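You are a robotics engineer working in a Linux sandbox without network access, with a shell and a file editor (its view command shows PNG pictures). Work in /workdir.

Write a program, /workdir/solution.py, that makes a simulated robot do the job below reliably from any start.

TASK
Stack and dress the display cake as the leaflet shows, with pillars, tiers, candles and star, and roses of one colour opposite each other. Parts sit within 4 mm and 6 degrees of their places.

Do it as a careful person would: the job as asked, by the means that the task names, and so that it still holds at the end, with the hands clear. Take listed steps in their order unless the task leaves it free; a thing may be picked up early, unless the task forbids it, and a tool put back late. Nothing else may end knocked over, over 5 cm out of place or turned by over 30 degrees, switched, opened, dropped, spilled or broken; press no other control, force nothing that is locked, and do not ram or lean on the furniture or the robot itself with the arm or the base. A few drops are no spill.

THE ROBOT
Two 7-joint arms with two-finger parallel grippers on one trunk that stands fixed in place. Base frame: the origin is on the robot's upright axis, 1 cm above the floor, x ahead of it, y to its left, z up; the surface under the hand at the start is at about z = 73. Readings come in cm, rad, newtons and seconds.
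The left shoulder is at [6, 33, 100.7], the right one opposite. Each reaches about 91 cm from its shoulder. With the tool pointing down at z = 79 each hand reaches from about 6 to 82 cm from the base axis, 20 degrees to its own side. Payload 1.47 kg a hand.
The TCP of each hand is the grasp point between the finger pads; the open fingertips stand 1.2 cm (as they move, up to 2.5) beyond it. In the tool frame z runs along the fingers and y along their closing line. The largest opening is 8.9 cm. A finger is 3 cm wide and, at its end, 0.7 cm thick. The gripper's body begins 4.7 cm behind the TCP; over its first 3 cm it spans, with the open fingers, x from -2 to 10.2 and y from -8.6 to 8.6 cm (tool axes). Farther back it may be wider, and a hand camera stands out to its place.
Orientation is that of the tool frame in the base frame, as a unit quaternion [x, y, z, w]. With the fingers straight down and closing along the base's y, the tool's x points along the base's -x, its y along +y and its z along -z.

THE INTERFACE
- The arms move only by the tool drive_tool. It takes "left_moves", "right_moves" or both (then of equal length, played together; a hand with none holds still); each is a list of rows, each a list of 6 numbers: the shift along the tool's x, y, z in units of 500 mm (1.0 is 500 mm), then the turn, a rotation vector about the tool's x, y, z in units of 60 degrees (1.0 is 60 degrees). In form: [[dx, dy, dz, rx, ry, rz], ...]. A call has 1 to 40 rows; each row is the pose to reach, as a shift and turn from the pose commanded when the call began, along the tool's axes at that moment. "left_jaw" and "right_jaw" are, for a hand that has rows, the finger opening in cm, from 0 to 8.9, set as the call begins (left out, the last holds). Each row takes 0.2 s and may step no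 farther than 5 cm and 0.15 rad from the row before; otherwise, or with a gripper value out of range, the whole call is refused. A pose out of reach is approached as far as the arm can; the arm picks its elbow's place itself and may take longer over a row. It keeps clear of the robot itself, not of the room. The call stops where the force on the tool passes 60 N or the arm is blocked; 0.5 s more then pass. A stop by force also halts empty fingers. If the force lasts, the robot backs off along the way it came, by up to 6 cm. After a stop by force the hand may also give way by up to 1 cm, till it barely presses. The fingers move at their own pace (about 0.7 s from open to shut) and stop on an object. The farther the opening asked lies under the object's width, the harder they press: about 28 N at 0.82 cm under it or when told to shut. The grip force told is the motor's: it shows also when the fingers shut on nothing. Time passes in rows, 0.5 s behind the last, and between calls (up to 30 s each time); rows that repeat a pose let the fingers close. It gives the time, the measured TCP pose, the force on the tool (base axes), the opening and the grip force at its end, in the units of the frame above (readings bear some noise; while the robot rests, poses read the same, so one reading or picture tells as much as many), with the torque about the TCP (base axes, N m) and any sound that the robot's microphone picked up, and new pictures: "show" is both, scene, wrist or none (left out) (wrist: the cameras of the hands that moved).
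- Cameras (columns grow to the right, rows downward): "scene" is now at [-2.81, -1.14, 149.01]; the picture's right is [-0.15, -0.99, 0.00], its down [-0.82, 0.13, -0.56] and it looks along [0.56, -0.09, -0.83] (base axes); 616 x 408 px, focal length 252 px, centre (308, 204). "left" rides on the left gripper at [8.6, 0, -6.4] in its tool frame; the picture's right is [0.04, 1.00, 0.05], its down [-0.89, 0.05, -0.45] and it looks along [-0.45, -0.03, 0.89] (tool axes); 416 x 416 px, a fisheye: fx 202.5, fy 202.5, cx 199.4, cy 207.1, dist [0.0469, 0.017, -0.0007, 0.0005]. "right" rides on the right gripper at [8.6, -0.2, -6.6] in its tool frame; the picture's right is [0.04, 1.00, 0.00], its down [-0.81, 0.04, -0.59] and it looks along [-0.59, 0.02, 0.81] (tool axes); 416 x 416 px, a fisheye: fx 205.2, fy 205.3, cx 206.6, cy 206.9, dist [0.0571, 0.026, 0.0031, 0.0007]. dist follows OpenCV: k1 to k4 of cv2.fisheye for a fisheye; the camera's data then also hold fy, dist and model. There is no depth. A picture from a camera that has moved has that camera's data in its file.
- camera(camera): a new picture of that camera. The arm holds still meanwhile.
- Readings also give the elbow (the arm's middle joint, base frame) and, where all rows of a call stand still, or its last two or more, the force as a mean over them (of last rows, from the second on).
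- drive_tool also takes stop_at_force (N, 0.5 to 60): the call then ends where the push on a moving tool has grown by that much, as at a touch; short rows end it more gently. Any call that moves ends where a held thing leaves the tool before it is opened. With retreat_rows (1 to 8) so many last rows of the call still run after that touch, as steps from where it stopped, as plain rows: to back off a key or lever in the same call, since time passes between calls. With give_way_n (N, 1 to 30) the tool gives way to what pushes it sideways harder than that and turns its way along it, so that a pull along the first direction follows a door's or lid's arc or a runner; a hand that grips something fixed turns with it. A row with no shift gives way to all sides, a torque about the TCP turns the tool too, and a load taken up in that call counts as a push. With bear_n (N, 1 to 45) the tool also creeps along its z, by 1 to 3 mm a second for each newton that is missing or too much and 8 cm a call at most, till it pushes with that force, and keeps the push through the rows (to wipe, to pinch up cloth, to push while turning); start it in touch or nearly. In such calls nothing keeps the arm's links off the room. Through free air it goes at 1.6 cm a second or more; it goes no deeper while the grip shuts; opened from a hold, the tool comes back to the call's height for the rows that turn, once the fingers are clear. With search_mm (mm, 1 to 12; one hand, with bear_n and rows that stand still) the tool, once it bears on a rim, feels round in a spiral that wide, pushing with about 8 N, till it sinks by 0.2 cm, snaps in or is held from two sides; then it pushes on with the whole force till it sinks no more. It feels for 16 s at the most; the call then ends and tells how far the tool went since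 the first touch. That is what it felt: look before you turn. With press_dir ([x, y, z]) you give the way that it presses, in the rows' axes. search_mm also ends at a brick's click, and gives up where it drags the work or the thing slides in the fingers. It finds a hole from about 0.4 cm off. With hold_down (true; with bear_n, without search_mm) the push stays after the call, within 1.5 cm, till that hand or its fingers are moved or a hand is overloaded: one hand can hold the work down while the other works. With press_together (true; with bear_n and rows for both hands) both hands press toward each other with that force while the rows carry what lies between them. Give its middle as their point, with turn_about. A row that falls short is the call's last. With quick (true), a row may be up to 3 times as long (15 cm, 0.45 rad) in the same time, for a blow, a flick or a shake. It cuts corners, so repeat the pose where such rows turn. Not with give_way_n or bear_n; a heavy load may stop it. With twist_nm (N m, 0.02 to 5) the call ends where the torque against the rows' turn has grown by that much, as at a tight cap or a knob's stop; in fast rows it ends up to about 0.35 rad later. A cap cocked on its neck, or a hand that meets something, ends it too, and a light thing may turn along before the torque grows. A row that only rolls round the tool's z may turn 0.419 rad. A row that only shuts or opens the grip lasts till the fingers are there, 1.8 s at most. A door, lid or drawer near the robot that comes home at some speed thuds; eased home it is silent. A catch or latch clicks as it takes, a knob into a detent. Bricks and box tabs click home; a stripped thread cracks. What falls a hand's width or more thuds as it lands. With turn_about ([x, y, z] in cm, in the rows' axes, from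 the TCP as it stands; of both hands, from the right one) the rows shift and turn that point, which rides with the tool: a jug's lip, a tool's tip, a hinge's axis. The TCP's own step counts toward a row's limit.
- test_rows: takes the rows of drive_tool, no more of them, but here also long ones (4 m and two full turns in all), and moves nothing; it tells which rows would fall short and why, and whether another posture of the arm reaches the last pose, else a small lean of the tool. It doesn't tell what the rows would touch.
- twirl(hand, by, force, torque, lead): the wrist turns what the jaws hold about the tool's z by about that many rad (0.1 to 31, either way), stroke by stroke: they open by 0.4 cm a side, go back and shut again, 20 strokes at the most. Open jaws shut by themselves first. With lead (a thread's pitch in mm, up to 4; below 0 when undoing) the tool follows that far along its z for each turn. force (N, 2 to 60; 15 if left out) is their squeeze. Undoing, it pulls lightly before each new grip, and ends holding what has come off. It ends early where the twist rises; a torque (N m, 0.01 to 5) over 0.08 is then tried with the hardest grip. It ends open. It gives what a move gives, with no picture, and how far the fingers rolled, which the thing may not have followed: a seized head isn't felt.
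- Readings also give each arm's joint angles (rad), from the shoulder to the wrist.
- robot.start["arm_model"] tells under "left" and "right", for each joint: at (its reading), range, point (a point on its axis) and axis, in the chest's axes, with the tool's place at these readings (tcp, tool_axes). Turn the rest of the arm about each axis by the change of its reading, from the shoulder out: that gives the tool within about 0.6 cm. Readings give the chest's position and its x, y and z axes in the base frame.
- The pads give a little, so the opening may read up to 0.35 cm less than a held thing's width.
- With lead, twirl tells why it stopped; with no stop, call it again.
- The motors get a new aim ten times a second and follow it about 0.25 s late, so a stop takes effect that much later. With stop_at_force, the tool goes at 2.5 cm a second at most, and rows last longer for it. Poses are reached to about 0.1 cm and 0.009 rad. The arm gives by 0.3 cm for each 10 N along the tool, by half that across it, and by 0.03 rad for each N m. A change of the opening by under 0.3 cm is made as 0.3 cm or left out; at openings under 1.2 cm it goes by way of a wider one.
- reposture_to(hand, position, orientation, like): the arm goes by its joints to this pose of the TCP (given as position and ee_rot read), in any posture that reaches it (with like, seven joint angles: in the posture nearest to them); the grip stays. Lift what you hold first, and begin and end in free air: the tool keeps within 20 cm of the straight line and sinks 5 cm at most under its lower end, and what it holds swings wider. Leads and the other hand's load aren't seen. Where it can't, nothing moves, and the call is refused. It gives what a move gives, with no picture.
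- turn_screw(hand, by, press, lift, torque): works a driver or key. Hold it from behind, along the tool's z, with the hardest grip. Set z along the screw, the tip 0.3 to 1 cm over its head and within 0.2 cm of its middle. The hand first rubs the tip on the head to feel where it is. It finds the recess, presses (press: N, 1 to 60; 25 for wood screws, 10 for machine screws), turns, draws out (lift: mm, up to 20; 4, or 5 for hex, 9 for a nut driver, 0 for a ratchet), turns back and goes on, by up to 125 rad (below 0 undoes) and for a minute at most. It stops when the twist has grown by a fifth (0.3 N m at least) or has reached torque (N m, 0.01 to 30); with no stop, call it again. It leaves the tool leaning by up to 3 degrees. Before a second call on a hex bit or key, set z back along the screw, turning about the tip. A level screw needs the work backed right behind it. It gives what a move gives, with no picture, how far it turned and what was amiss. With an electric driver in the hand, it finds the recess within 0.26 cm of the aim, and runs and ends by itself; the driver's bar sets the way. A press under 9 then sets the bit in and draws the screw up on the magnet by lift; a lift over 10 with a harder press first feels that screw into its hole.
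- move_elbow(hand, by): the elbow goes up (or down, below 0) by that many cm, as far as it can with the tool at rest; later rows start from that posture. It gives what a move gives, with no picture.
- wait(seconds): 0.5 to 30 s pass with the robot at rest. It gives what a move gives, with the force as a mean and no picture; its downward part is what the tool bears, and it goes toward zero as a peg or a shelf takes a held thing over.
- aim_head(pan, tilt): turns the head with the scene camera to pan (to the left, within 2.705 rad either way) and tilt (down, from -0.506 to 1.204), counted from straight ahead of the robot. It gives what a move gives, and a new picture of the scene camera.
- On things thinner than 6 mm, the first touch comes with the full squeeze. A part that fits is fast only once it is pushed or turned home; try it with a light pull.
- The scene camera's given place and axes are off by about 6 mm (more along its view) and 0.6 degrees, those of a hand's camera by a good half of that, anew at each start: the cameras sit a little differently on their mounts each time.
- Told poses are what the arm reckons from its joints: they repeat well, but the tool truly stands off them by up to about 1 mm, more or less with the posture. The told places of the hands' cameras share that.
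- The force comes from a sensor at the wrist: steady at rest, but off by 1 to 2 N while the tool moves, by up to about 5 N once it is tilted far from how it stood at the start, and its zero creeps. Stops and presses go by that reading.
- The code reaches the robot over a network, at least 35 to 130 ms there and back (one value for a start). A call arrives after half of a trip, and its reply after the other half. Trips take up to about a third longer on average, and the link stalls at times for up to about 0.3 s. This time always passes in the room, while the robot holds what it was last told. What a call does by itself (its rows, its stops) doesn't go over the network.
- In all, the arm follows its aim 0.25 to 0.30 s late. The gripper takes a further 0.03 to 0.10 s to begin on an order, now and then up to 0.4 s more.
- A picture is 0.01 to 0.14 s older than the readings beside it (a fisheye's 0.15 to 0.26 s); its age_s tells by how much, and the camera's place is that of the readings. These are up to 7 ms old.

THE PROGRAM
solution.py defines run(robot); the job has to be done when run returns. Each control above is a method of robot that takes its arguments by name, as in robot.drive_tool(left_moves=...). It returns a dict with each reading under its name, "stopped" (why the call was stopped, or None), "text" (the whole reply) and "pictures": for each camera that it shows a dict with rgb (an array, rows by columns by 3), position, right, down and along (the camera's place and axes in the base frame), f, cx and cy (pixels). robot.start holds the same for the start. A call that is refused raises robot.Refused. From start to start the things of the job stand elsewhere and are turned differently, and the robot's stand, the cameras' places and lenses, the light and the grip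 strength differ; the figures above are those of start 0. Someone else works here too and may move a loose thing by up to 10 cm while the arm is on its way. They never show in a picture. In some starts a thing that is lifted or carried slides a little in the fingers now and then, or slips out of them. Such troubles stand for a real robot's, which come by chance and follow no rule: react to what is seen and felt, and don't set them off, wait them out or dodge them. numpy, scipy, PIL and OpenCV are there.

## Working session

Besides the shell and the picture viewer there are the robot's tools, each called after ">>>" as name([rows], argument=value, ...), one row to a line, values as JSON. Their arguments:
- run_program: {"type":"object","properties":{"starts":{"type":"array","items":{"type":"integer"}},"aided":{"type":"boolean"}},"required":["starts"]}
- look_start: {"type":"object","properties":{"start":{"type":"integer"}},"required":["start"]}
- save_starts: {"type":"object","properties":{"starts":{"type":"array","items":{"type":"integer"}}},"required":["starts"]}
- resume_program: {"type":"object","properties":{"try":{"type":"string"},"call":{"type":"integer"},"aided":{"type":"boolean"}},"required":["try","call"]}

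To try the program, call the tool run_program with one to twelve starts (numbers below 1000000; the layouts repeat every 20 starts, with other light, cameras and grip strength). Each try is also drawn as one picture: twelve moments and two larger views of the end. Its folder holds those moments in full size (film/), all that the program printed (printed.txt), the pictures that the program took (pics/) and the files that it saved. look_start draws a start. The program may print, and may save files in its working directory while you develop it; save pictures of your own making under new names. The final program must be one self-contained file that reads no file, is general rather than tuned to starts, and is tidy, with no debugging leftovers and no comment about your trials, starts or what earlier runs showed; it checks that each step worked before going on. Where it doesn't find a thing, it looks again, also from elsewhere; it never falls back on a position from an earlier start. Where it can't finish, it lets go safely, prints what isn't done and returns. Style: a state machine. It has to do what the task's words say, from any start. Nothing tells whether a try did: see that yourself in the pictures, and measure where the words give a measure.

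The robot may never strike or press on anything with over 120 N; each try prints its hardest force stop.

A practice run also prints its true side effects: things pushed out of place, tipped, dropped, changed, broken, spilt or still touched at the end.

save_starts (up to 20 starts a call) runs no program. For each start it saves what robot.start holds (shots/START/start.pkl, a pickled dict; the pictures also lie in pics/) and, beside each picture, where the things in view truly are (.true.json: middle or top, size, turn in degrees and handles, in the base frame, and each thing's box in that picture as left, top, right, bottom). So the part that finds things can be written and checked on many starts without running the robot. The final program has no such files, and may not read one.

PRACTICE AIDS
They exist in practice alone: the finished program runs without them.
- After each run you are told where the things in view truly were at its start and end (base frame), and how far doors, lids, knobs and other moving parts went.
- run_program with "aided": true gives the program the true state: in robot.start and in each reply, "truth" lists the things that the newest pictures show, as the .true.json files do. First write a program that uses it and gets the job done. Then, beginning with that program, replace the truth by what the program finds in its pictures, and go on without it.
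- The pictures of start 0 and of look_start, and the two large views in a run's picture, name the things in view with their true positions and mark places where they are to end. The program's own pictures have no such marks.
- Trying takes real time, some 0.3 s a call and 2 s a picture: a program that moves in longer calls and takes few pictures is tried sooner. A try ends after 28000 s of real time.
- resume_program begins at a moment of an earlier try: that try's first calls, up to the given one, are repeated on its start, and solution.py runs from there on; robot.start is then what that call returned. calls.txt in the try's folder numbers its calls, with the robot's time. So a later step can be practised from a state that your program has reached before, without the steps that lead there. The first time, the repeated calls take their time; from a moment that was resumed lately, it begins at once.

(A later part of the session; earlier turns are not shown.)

View /workdir/pics/all.png

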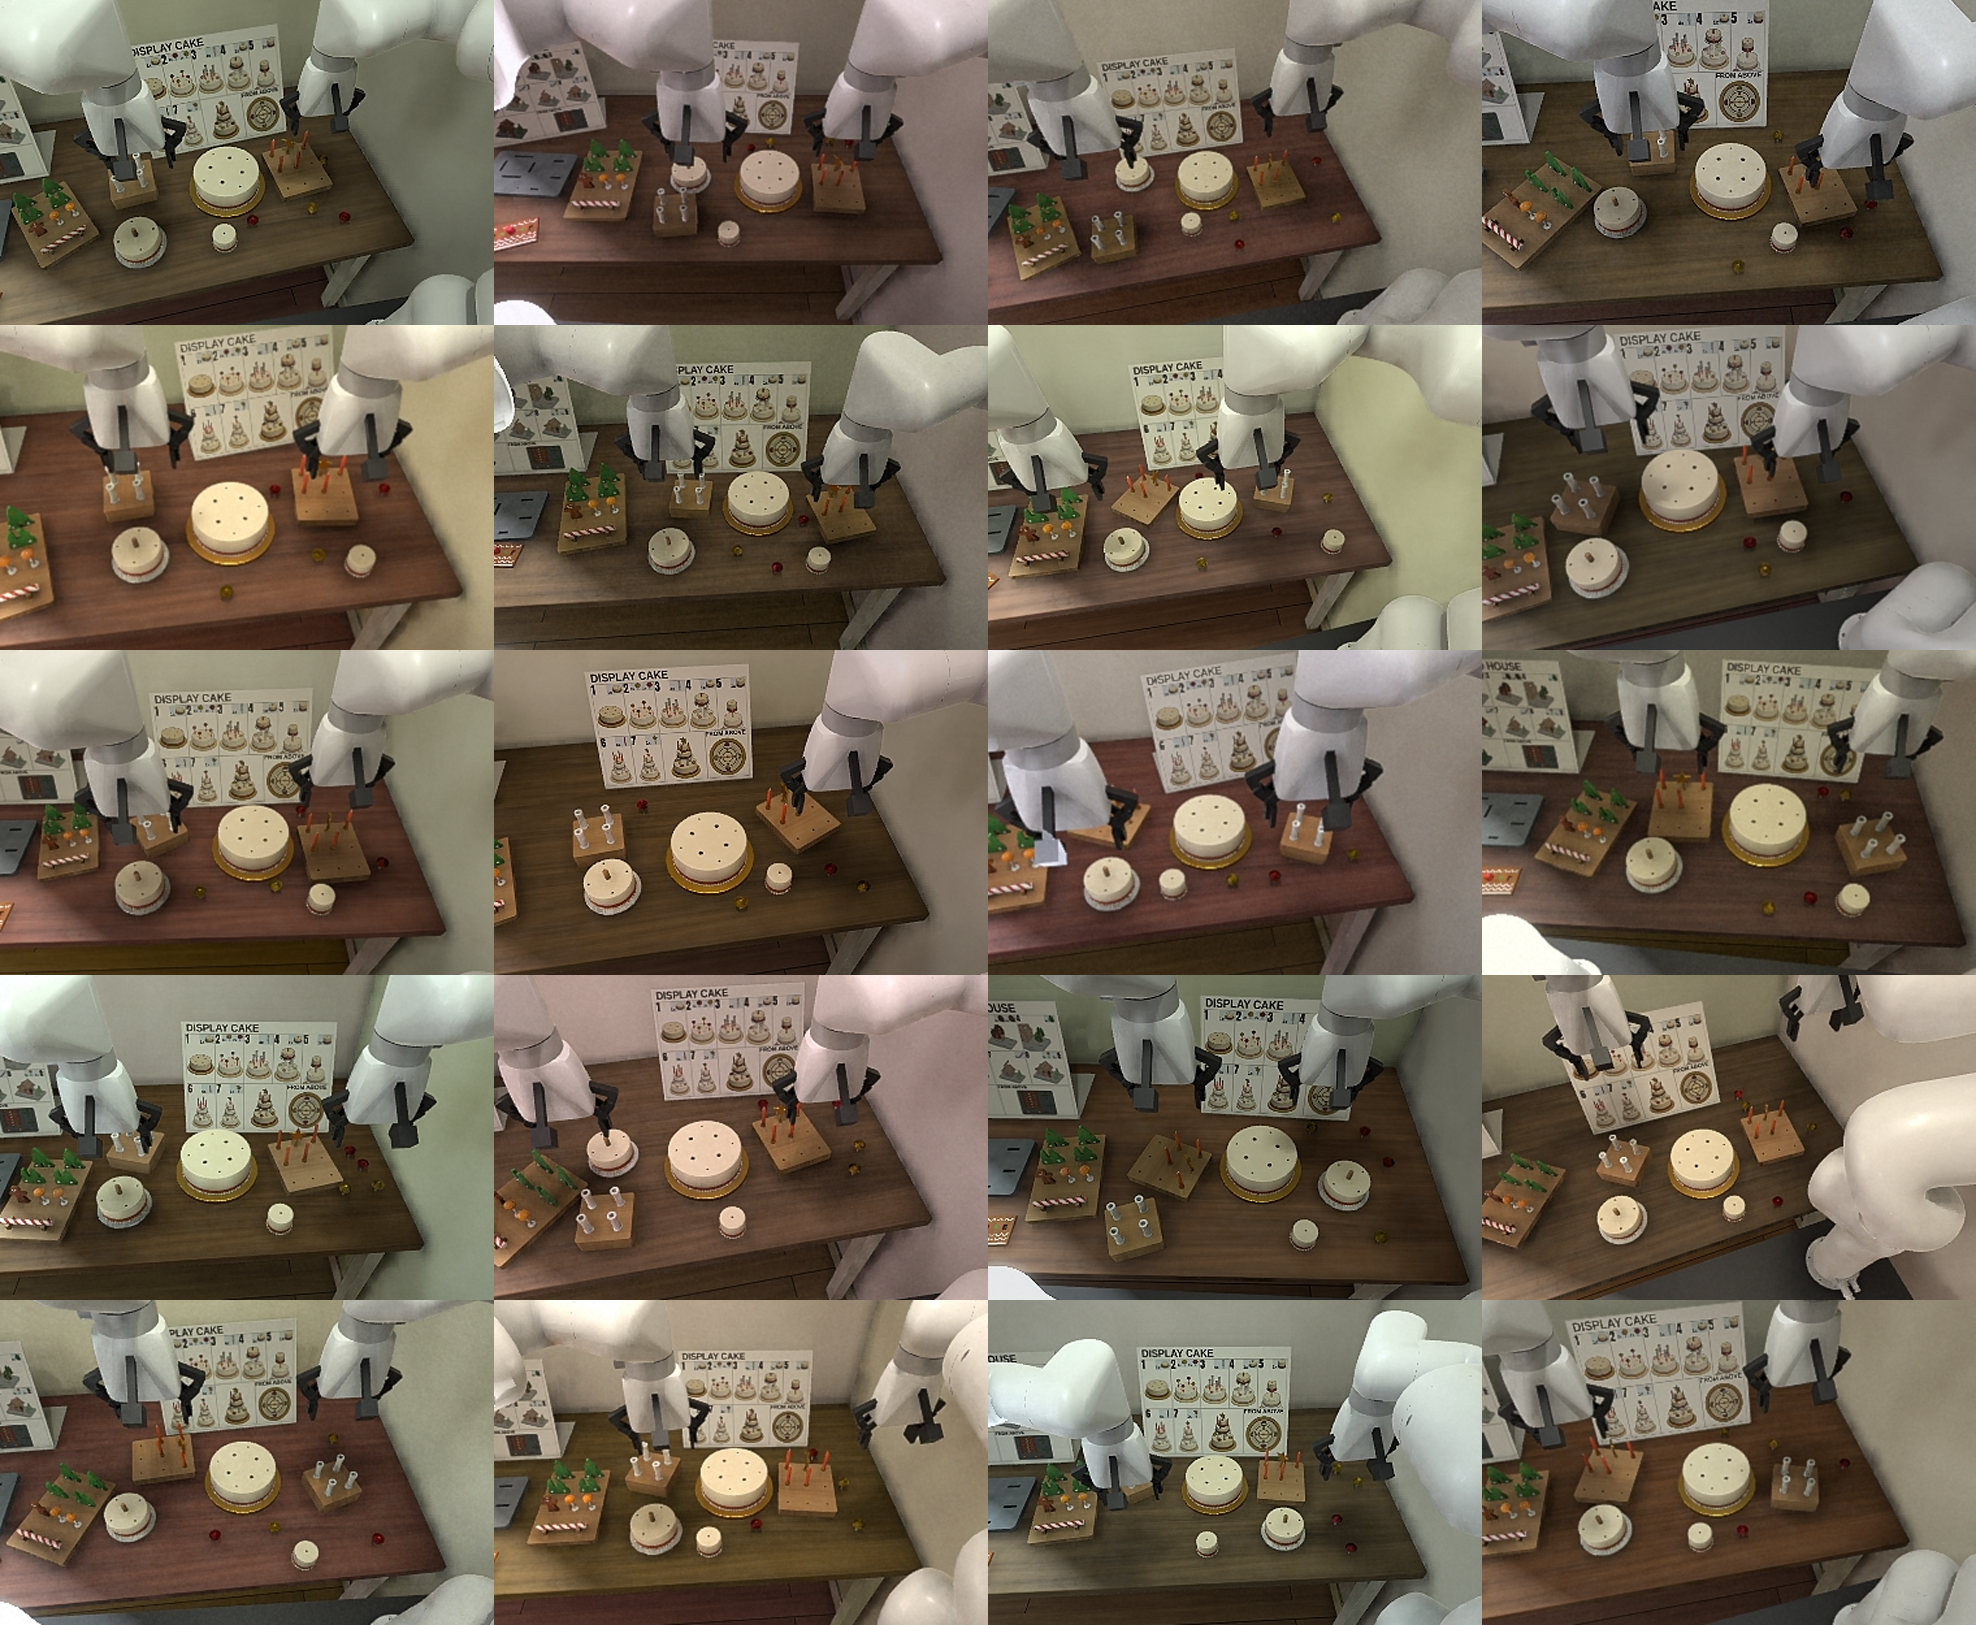

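```bash
cd /workdir; mkdir -p dev; cat > dev/base.py <<'E'
import numpy as np, pickle, cv2
from scipy.spatial.transform import Rotation as Rot
DOWN=np.array([[-1.,0,0],[0,1,0],[0,0,-1]])
def Rz(a): return Rot.from_euler('z',a,degrees=True).as_matrix()
def Ry(a): return Rot.from_euler('y',a,degrees=True).as_matrix()
def ori(yaw=0,pitch=0): return Rz(yaw)@Ry(-pitch)@DOWN
class R:
    def __init__(s,robot):
        s.r=robot; s.last=robot.start; s.log=[]
    def pose(s,h):
        return np.array(s.last[h+'_position'],float),Rot.from_quat(s.last[h+'_ee_rot']).as_matrix()
    def go(s,h,p,Rm=None,step=4,jaw=None,**kw):
        p0,R0=s.pose(h)
        if Rm is None: Rm=R0
        d=R0.T@(np.array(p,float)-p0); rv=Rot.from_matrix(R0.T@Rm).as_rotvec()
        n=int(max(1,np.ceil(np.linalg.norm(d)/step),np.ceil(np.linalg.norm(rv)/0.13)))
        rows=[list(map(float,np.r_[d*(i+1)/n/50,rv*(i+1)/n/np.radians(60)])) for i in range(n)]
        a={h+'_moves':rows}
        if jaw is not None: a[h+'_jaw']=jaw
        s.last=s.r.drive_tool(**a,**kw)
        print(h,np.round(p,2),'->',s.last[h+'_position'],s.last[h+'_ee_rot'],s.last['stopped'],s.last[h+'_contact_force'],s.last[h+'_finger_gap'],s.last[h+'_finger_force'],s.last[h+'_joint angles'])
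        return s.last
    def pic(s,c):
        r=s.r.camera(camera=c); s.log.append({k:v for k,v in r.items()}); return r
    def save(s): pickle.dump(s.log,open('log.pkl','wb'))
E
cat dev/base.py > solution.py; cat >> solution.py <<'E'
def run(robot):
    r=R(robot)
    print(robot.start.get('truth'))
    print([a for a in dir(robot)])
    r.go('left',[35,35,107],ori(0,0))
    print(r.last['text'])
    r.go('right',[40,-40,107],ori(0,0))
    x=r.pic('scene'); print(x.keys(), x['text'])
    r.go('right',[60,-5,100],ori(0,30)); r.pic('right')
    r.go('right',[70,-5,100],ori(0,30)); r.pic('right')
    r.go('right',[72,-14,98],ori(0,40)); r.pic('right')
    r.go('right',[72,4,98],ori(0,40)); r.pic('right')
    r.go('right',[72,-5,92],ori(0,30)); r.pic('right')
    r.go('right',[72,-14,92],ori(0,30)); r.pic('right')
    r.go('right',[56,-5,95],ori(0,0)); r.pic('right')
    r.go('right',[56,-5,86],ori(0,0)); r.pic('right')
    r.go('right',[42.9,-27.1,90],ori(0,0)); r.pic('right')
    r.go('right',[42.9,-27.1,80],ori(0,0)); r.pic('right')
    r.go('right',[42.9,-27.1,76],ori(0,0)); r.pic('right')
    r.go('right',[42.9,-27.1,88],ori(0,0))
    r.go('right',[58,-25,87],ori(0,0)); r.pic('right')
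    r.go('right',[38,-3,87],ori(0,0))
    r.go('right',[37.7,-2.3,81],ori(0,0)); r.pic('right')
    r.go('right',[37.7,-22.3,101],ori(0,0),jaw=0); r.go('right',[37.7,-22.3,101],ori(0,0)); r.pic('right')
    r.go('left',[39.9,19.1,88],ori(0,0)); r.pic('left')
    r.go('left',[30,19.1,82],ori(0,10)); r.pic('left')
    r.go('left',[30,19.1,90],ori(0,0))
    r.go('left',[55,21,87],ori(0,0)); r.pic('left')
    r.go('left',[45,21,100],ori(0,0),jaw=0);r.go('left',[45,21,100],ori(0,0)); r.pic('left')
    r.save()
E
```

```text
(no output)
```

>>> run_program(starts=[0], aided=true)

```text
start 0: the program ran to its end; ended at 43 s after 44 calls; force stops 0; side effects: none; picture: runs/003_start0/film.png
truly, at the start (base frame, cm): bottom cake tier middle [55.7, -5.3, 76.9], turned -65.0 degrees; cake pillar middle [55.7, 24.0, 78.6], turned -153.0 degrees; cake pillar middle [61.9, 25.0, 78.6], turned 179.0 degrees; cake pillar middle [56.6, 17.8, 78.6], turned -95.0 degrees; cake pillar middle [62.9, 18.7, 78.6], turned 89.0 degrees; yellow sugar rose middle [42.9, -27.1, 75.0], turned -172.0 degrees; red sugar rose middle [41.6, -10.3, 75.0], turned -150.0 degrees; yellow sugar rose middle [59.3, -34.9, 75.0], turned -92.0 degrees; red sugar rose middle [38.7, -34.6, 75.0], turned 40.0 degrees; middle cake tier middle [39.9, 19.1, 77.6], turned -164.0 degrees; top cake tier middle [37.7, -2.3, 75.5], turned 32.0 degrees; cake candle middle [56.6, -20.9, 78.3], turned -70.0 degrees; cake candle middle [57.5, -26.1, 78.3], turned 109.0 degrees; cake candle middle [62.8, -19.8, 78.3], turned -161.0 degrees; cake candle middle [64.6, -30.2, 78.3], turned -38.0 degrees; star topper middle [63.7, -25.0, 78.4], turned -120.0 degrees
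truly, at the end (base frame, cm): bottom cake tier middle [55.7, -5.3, 76.9], turned -65.0 degrees; cake pillar middle [55.7, 24.0, 78.6], turned -153.0 degrees; cake pillar middle [61.9, 25.0, 78.6], turned 179.0 degrees; cake pillar middle [56.6, 17.8, 78.6], turned -95.0 degrees; cake pillar middle [62.9, 18.7, 78.6], turned 89.0 degrees; yellow sugar rose middle [42.9, -27.1, 75.0], turned -172.0 degrees; red sugar rose middle [41.6, -10.3, 75.0], turned -150.0 degrees; yellow sugar rose middle [59.3, -34.9, 75.0], turned -92.0 degrees; red sugar rose middle [38.7, -34.6, 75.0], turned 40.0 degrees; middle cake tier middle [39.9, 19.1, 77.6], turned -164.0 degrees; top cake tier middle [37.7, -2.3, 75.5], turned 32.0 degrees; cake candle middle [56.6, -20.9, 78.3], turned -70.0 degrees; cake candle middle [57.5, -26.1, 78.3], turned 109.0 degrees; cake candle middle [62.8, -19.8, 78.3], turned -161.0 degrees; cake candle middle [64.6, -30.2, 78.3], turned -38.0 degrees; star topper middle [63.7, -25.0, 78.4], turned -120.0 degrees
 -> [55.96, -4.93, 86.01] [0.0, 1.0, -0.001, -0.001] None [-0.1, -0.2, 0.6] 8.87 0.1 [0.819, 0.48, -0.356, 1.747, 0.197, 0.953, -2.758]
right [ 42.9 -27.1  90. ] -> [42.79, -27.18, 89.97] [0.0, 1.0, 0.002, 0.0] None [0.7, -0.5, 0.1] 8.87 0.1 [0.714, -0.276, -0.546, 2.491, -0.176, 0.895, -2.847]
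right [ 42.9 -27.1  80. ] -> [42.96, -27.05, 80.06] [0.0, 1.0, -0.001, -0.001] None [0.3, -0.2, 0.2] 8.87 0.2 [0.749, 0.007, -0.588, 2.588, 0.007, 0.548, -2.986]
right [ 42.9 -27.1  76. ] -> [42.97, -27.03, 75.99] [0.0, 1.0, -0.001, -0.001] None [0.1, -0.2, -0.2] 8.87 0.0 [0.459, 0.141, -0.283, 2.597, 0.096, 0.414, -3.051]
right [ 42.9 -27.1  88. ] -> [42.79, -27.22, 88.07] [0.0, 1.0, 0.0, 0.002] None [0.1, -0.6, 0.2] 8.87 0.0 [0.449, -0.211, -0.291, 2.524, -0.084, 0.817, -2.92]
right [ 58 -25  87] -> [58.0, -24.91, 86.92] [0.0, 1.0, 0.0, 0.0] None [0.0, -0.1, 0.2] 8.87 0.0 [0.415, 0.305, -0.281, 1.958, 0.108, 0.892, -3.063]
right [38 -3 87] -> [37.96, -3.07, 87.09] [0.0, 1.0, -0.001, 0.002] None [-0.2, -0.3, 0.1] 8.87 0.0 [0.757, 0.028, -0.002, 2.307, -0.005, 0.805, -2.382]
right [37.7 -2.3 81. ] -> [37.76, -2.24, 81.05] [0.0, 1.0, 0.001, -0.003] None [0.4, 0.2, 0.6] 8.87 0.0 [0.756, 0.169, 0.012, 2.337, 0.003, 0.639, -2.377]
right [ 37.7 -22.3 101. ] -> [37.66, -22.38, 100.93] [0.0, 1.0, 0.004, 0.001] None [-0.1, 0.3, 0.4] 0.0 22.6 [0.55, -0.504, -0.192, 2.382, -0.091, 1.253, -2.731]
right [ 37.7 -22.3 101. ] -> [37.67, -22.24, 100.92] [0.0, 1.0, -0.002, -0.001] None [-0.1, -0.1, 0.1] 0.0 23.4 [0.552, -0.496, -0.185, 2.377, -0.096, 1.258, -2.724]
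left [39.9 19.1 88. ] -> [39.83, 19.1, 87.96] [0.0, 1.0, 0.002, -0.002] None [-0.1, 0.2, 0.6] 8.87 0.0 [0.888, -0.246, -0.494, 2.539, -0.159, 0.831, -2.627]
left [30.  19.1 82. ] -> [30.05, 19.08, 82.04] [-0.001, 0.996, 0.0, 0.09] None [-0.4, 0.1, 0.5] 8.87 0.1 [0.754, -0.503, -0.262, 3.016, -0.459, 0.499, -2.236]
left [30.  19.1 90. ] -> [30.04, 19.13, 90.0] [0.004, 1.0, -0.003, 0.001] None [-0.2, 0.0, 0.2] 8.87 0.0 [0.871, -0.648, -0.349, 2.78, -0.244, 0.988, -2.424]
left [55 21 87] -> [55.0, 21.15, 86.82] [-0.001, 1.0, 0.003, -0.005] None [0.4, 0.0, 0.4] 8.87 0.1 [0.805, 0.286, -0.602, 2.035, 0.204, 0.89, -3.049]
left [ 45  21 100] -> [44.92, 21.0, 99.99] [-0.001, 1.0, 0.0, 0.003] None [-0.1, -0.1, 0.1] 0.0 22.0 [0.935, -0.283, -0.574, 2.19, -0.168, 1.189, -2.698]
left [ 45  21 100] -> [45.04, 21.01, 100.0] [-0.001, 1.0, -0.001, 0.003] None [0.0, -0.1, 0.1] 0.0 23.1 [0.935, -0.278, -0.578, 2.185, -0.162, 1.19, -2.704]
```

```bash
cd /workdir; ls runs/003_start0 runs/003_start0/*/; head -c 6500 runs/003_start0/printed.txt | tail -c 4000; cat runs/003_start0/calls.txt | head; cat > dev/mont.py <<'E'
import sys,cv2,numpy as np
# mont.py out cols scale rot files...
out=sys.argv[1]; cols=int(sys.argv[2]); sc=float(sys.argv[3]); rot=int(sys.argv[4])
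ims=[]
for f in sys.argv[5:]:
    im=cv2.imread(f)
    if rot and 'scene' not in f: im=im[::-1,::-1].copy()
    im=cv2.resize(im,None,fx=sc,fy=sc,interpolation=cv2.INTER_CUBIC)
    cv2.putText(im,f.split('/')[-1][:-4],(3,14),0,0.5,(0,255,0),1)
    ims.append(im)
H=max(i.shape[0] for i in ims);W=max(i.shape[1] for i in ims)
ims=[cv2.copyMakeBorder(i,0,H-i.shape[0],0,W-i.shape[1],0) for i in ims]
while len(ims)%cols: ims.append(ims[0]*0)
cv2.imwrite(out,np.vstack([np.hstack(ims[i:i+cols]) for i in range(0,len(ims),cols)]))
E
python3 dev/mont.py pics/m.png 2 2.2 1 $(ls runs/003_start0/pics/*right.png | sed -n 2,5p)
```

```text
runs/003_start0:
calls.txt
film
film.png
log.pkl
pics
printed.txt
solution.py

runs/003_start0/film/:
00_0s.png
01_3s.png
02_3s.png
03_10s.png
04_17s.png
05_22s.png
06_22s.png
07_29s.png
08_35s.png
09_42s.png
10_42s.png
11_43s.png

runs/003_start0/pics/:
000_left.json
000_left.png
000_right.json
000_right.png
000_scene.json
000_scene.png
003_scene.json
003_scene.png
005_right.json
005_right.png
007_right.json
007_right.png
010_right.json
010_right.png
012_right.json
012_right.png
014_right.json
014_right.png
016_right.json
016_right.png
019_right.json
019_right.png
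021_right.json
021_right.png
023_right.json
023_right.png
026_right.json
026_right.png
028_right.json
028_right.png
031_right.json
031_right.png
035_right.json
035_right.png
038_right.json
038_right.png
041_left.json
041_left.png
043_left.json
043_left.png
046_left.json
046_left.png
050_left.json
050_left.png
__', '__reduce_ex__', '__repr__', '__setattr__', '__sizeof__', '__static_attributes__', '__str__', '__subclasshook__', '__weakref__', '_answer', '_n', 'start']
left [ 35  35 107] -> [34.99, 35.04, 107.03] [0.0, 1.0, -0.001, 0.0] None [0.2, 0.0, 0.0] 8.87 0.1 [0.67, -0.764, -0.489, 2.293, -0.33, 1.552, -2.833]
clock: 2.1
left_position: [34.99, 35.04, 107.03]
left_ee_rot: [0.0, 1.0, -0.001, 0.0]
left_contact_force: [0.2, 0.0, 0.0]
left_moment: [0.0, 0.03, 0.0]
left_finger_gap: 8.87
left_finger_force: 0.1
left_joint angles: [0.67, -0.764, -0.489, 2.293, -0.33, 1.552, -2.833]
left_elbow: [-5.8, 45.5, 125.1]
right_position: [47.4, -24.54, 101.76]
right_ee_rot: [-0.001, 1.0, 0.0, 0.0]
right_contact_force: [0.1, 0.1, 0.1]
right_moment: [-0.02, 0.01, 0.0]
right_finger_gap: 8.87
right_finger_force: 0.1
right_joint angles: [1.129, -0.288, -0.831, 2.089, -0.222, 1.257, -2.754]
right_elbow: [7.39, -39.09, 129.79]
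left joints allow a turn about the tool's z of: [1.396, -6.283]
chest position: [-0.0, 0.01, 100.7]
chest axes: [[1.0, 0.0001, 0.0], [-0.0001, 1.0, 0.0], [0.0, 0.0, 1.0]]
head pan, tilt: [-0.154, 0.97]
right [ 40 -40 107] -> [45.78, -28.02, 102.84] [-0.001, 1.0, -0.001, 0.0] stopped in row 3 (right hand): the arm was blocked (forearm on something outside); the commanded pose is now the measured one [0.2, -0.1, 0.3] 8.87 0.1 [1.068, -0.401, -0.803, 2.128, -0.297, 1.312, -2.759]
dict_keys(['stopped', 'text', 'taken', 'truth', 'pictures']) taken
right [ 60  -5 100] -> [60.02, -5.21, 100.14] [0.002, 0.966, -0.001, 0.259] None [0.1, 0.0, 0.3] 8.87 0.0 [1.168, 0.19, -0.667, 1.936, -0.251, 0.616, -2.428]
right [ 70  -5 100] -> [70.04, -4.86, 99.94] [-0.001, 0.967, 0.0, 0.256] None [0.0, 0.1, 0.6] 8.87 0.1 [0.92, 0.518, -0.576, 1.527, 0.072, 0.696, -2.716]
right [ 72 -14  98] -> [72.01, -13.82, 97.98] [0.0, 0.938, 0.001, 0.345] None [0.3, -0.3, 0.2] 8.87 0.1 [0.878, 0.433, -0.63, 1.841, 0.037, 0.274, -2.794]
right [72  4 98] -> [71.96, 3.93, 98.0] [0.0, 0.939, 0.0, 0.344] None [-0.6, -0.3, 0.1] 8.87 0.0 [1.033, 0.723, -0.639, 1.395, 0.007, 0.538, -2.496]
right [72 -5 92] -> [71.98, -5.06, 92.02] [0.001, 0.966, 0.001, 0.258] None [0.1, -0.2, 0.4] 8.87 0.1 [0.855, 0.653, -0.522, 1.55, 0.131, 0.536, -2.735]
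right [ 72 -14  92] -> [72.03, -14.09, 92.05] [-0.001, 0.966, -0.001, 0.259] None [0.8, -0.5, 0.5] 8.87 0.1 [0.719, 0.529, -0.475, 1.733, 0.129, 0.435, -2.883]
right [56 -5 95] -> [56.06, -5.03, 94.93] [0.0, 1.0, -0.001, 0.0] None [0.2, 0.1, 0.3] 8.87 0.1 [0.81, 0.382, -0.36, 1.62, 0.141, 1.168, -2.723]
right [56 -5 86] -> [55.96, -4.93, 86.01] [0.0, 1.0, -0.001, -0.001] None [-0.1, -0.2, 0.6] 8.87 0.1 [0.819, 0.48, -0.356, 1.747, 0.197, 0.953, -2.758]
right [ 42.9 -27.1  90. ] -> [42.79, -27.18, 89.97] [0.0, 1.0, 0.002, 0.0] None [0.7, -0.5, 0.1] 8.87 0.1 [0.714, -0.276, -0.546, 2.491, -0.176, 0.895, -2.847]
right [ 42.9 -27.1  80. ] -> [42.96, -27.05, 80.06] [0.0, 1.0, -0.001, -0.001] None [0.3, -0.2, 0.2] 8.87 0.2 [0.749, 0.007, -0.588, 2.588, 0.007, 0.548, -2.986]
right [ 42.9 -27.1  76. ] -> [42.97, -27.03, 75.99] [0.0, 1.0, -0.001, -0.001] None [0.1, -0.2, -0.2] 8.87 0.0 [0.459, 0.141, -0.283, 2.597, 0.096, 0.414, -3.051]
right [ 42.9 -27.1  88. ] -> [42.79, -27.22, 88.07] [0.0, 1.0, 0.0, 0.002] None [0.1, -0.6, 0.2] 8.87 0.0 [0.449, -0.211, -0.291, 2.524, -0.084, 0.817, -2.92]
right [ 58 -25  87] -> [58.0, -24.91, 86.92] [0.0, 1.0, 0.0, 0.0] None [0.0, -0.1, 0.2] 8.87 0.0 [0.415, 0.305, -0.281, 1.958, 0.108, 0.892, -3.063]
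right [38 -3 87] -> [37.96, -3.07, 87.09] [0.0, 1.0, -0.001, 0.002] None [-0.2, -0.3, 0.1] 8.87 0.0 [0.757, 0.028, -0.002, 2.307, -0.005, 0.805, -2.382]
right [37.7 -2.3 81. ] -> [37.76, -2.24, 81.05] [0.0, 1.0, 0.001, -0.003] None [0.4, 0.2, 0.6] 8.87 0.0 [0.756, 0.169, 0.012, 2.337, 0.003, 0.639, -2.377]
right [ 37.7 -22.3 101. ] -> [37.66, -22.38, 100.93] [0.0, 1.0, 0.004, 0.001] None [-0.1, 0.3, 0.4] 0.0 22.6 [0.55, -0.504, -0.192, 2.382, -0.091, 1.253, -2.731]
right [ 37.7 -22.3 101. ] -> [37.67, -22.24, 101 2.1 s drive_tool
2 3.3 s drive_tool
3 3.3 s camera
4 6.1 s drive_tool
5 6.2 s camera
6 7.4 s drive_tool
7 7.5 s camera
8 9.5 s drive_tool
9 9.6 s camera
10 11.3 s drive_tool
```

View /workdir/pics/m.png

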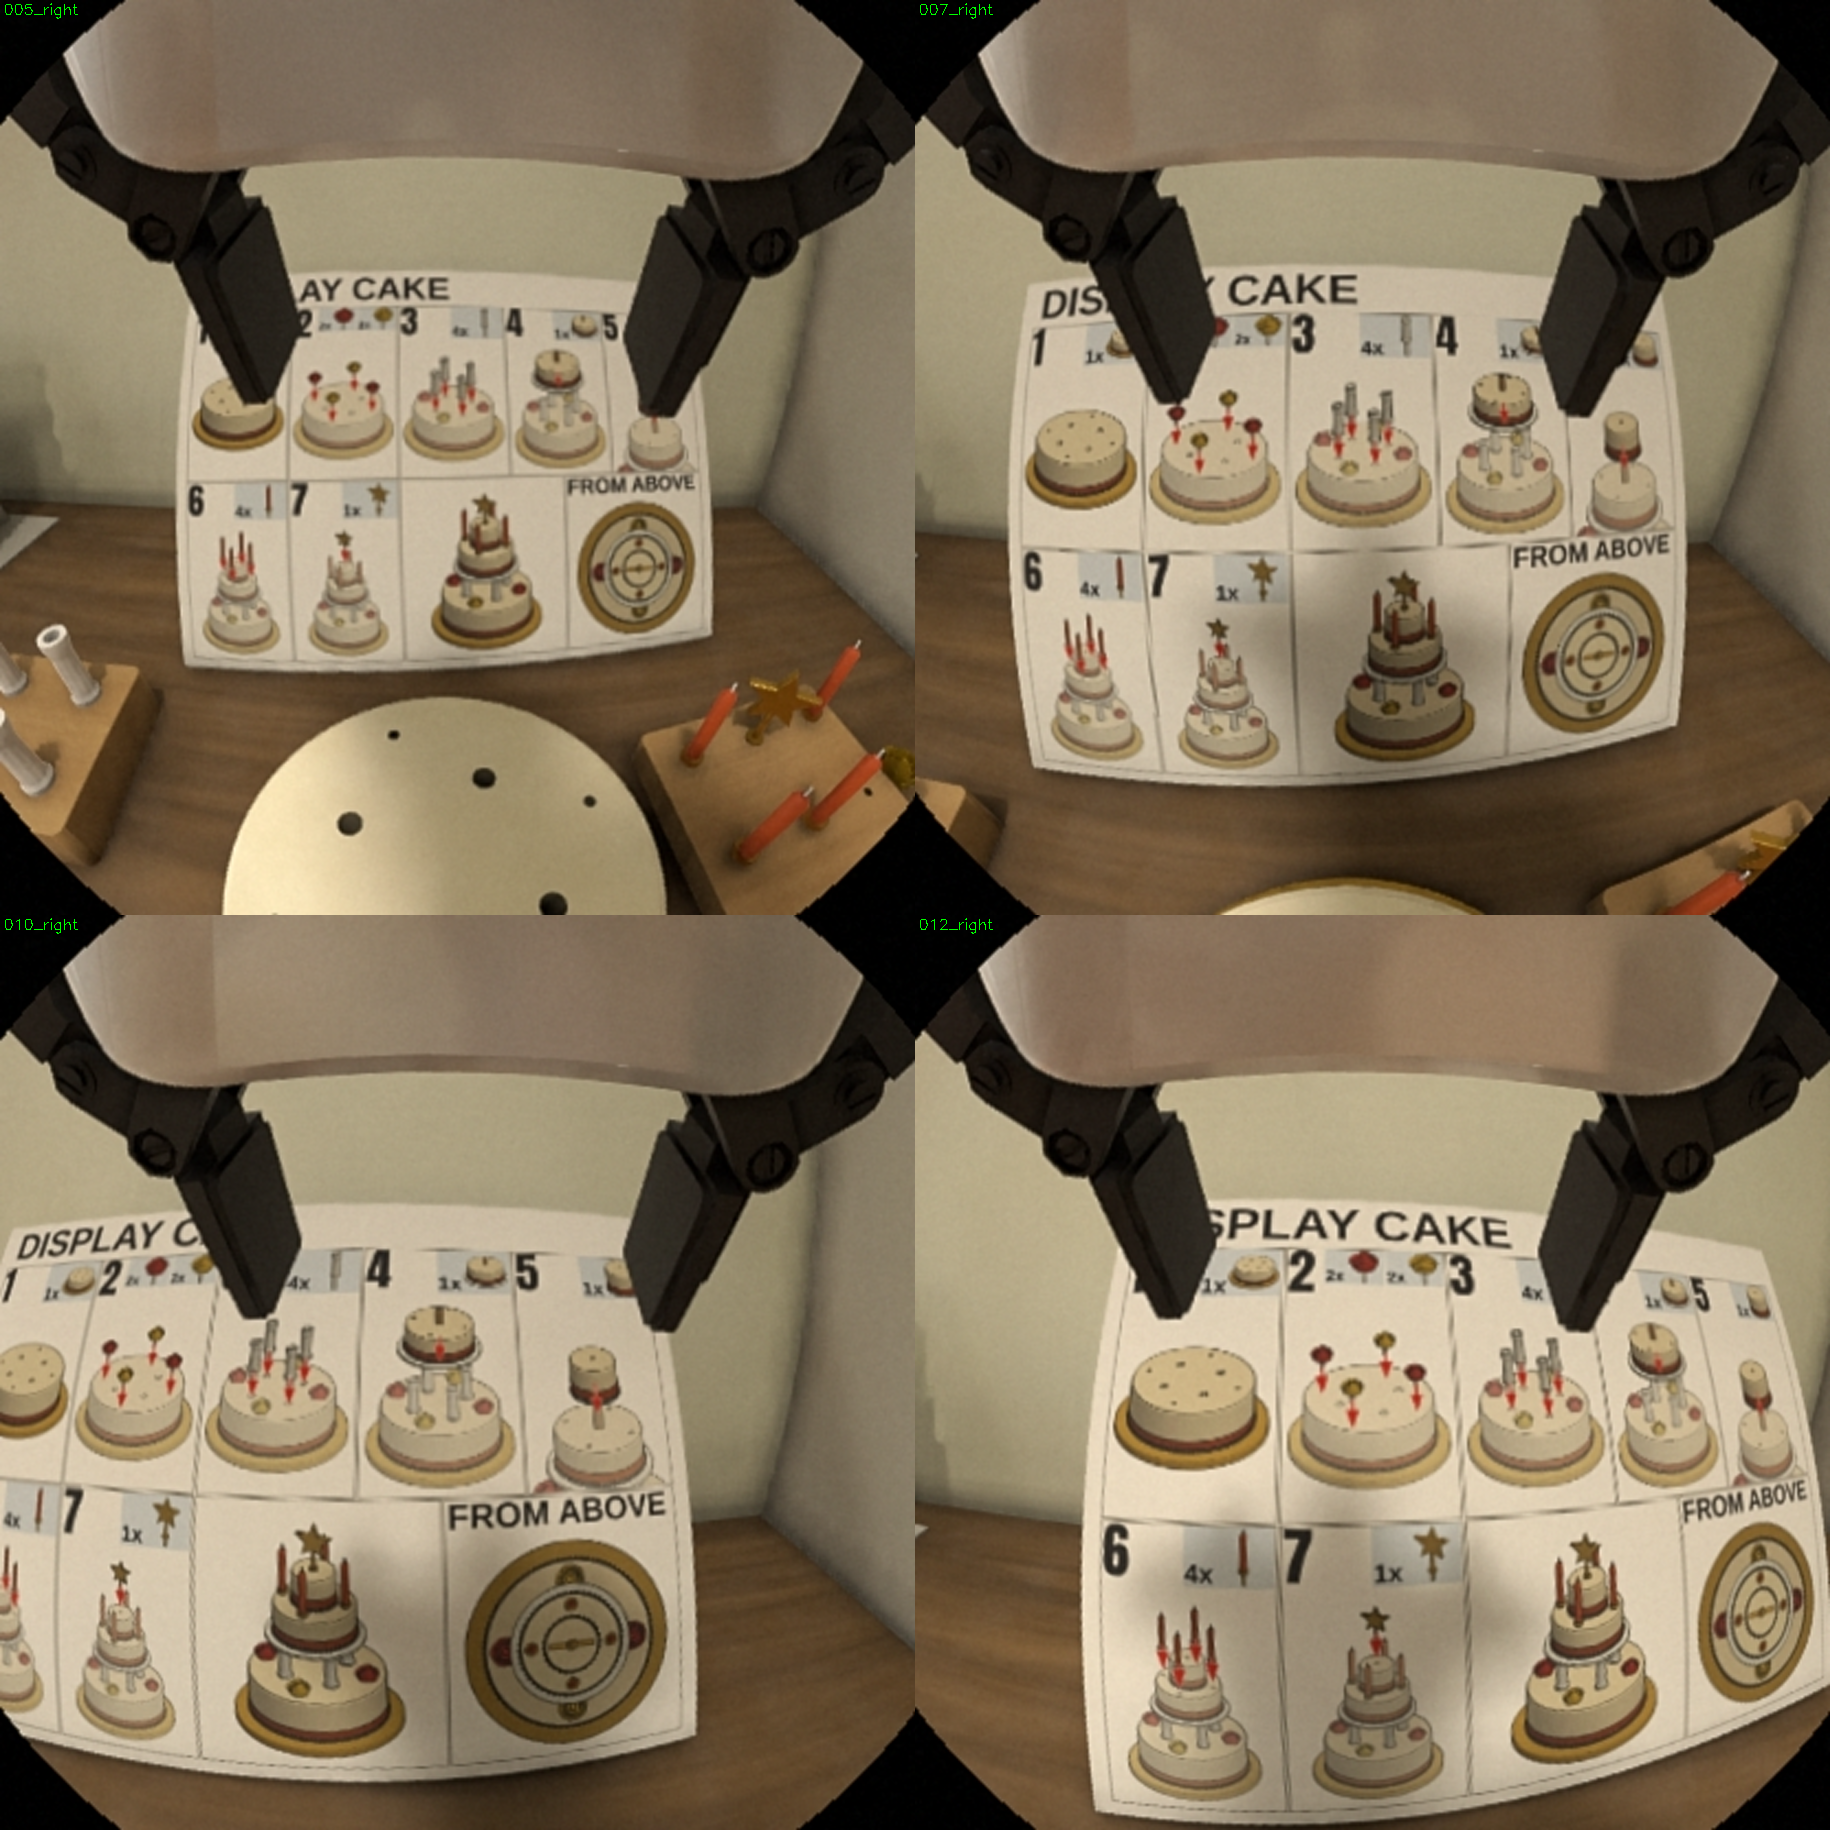

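View /workdir/runs/003_start0/film.png

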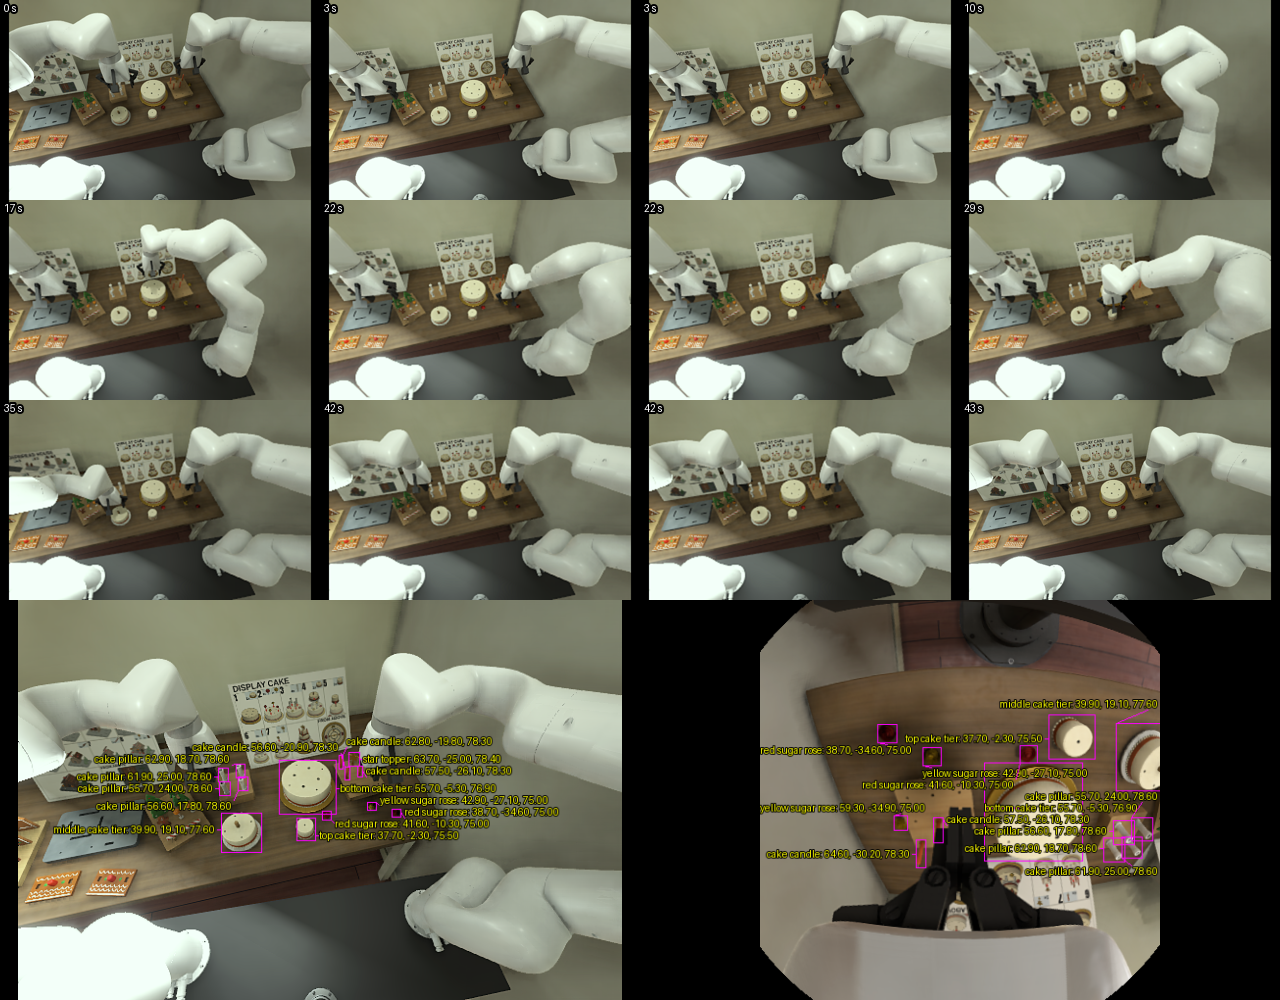

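```bash
cd /workdir; P=runs/003_start0/pics; python3 dev/mont.py pics/m.png 3 1.5 1 $P/0{16,19,21,26,28,31,35,38}_right.png $P/041_left.png;  python3 dev/mont.py pics/m2.png 3 1.5 1 $P/0{43,46,50}_left.png
```

```text
(no output)
```

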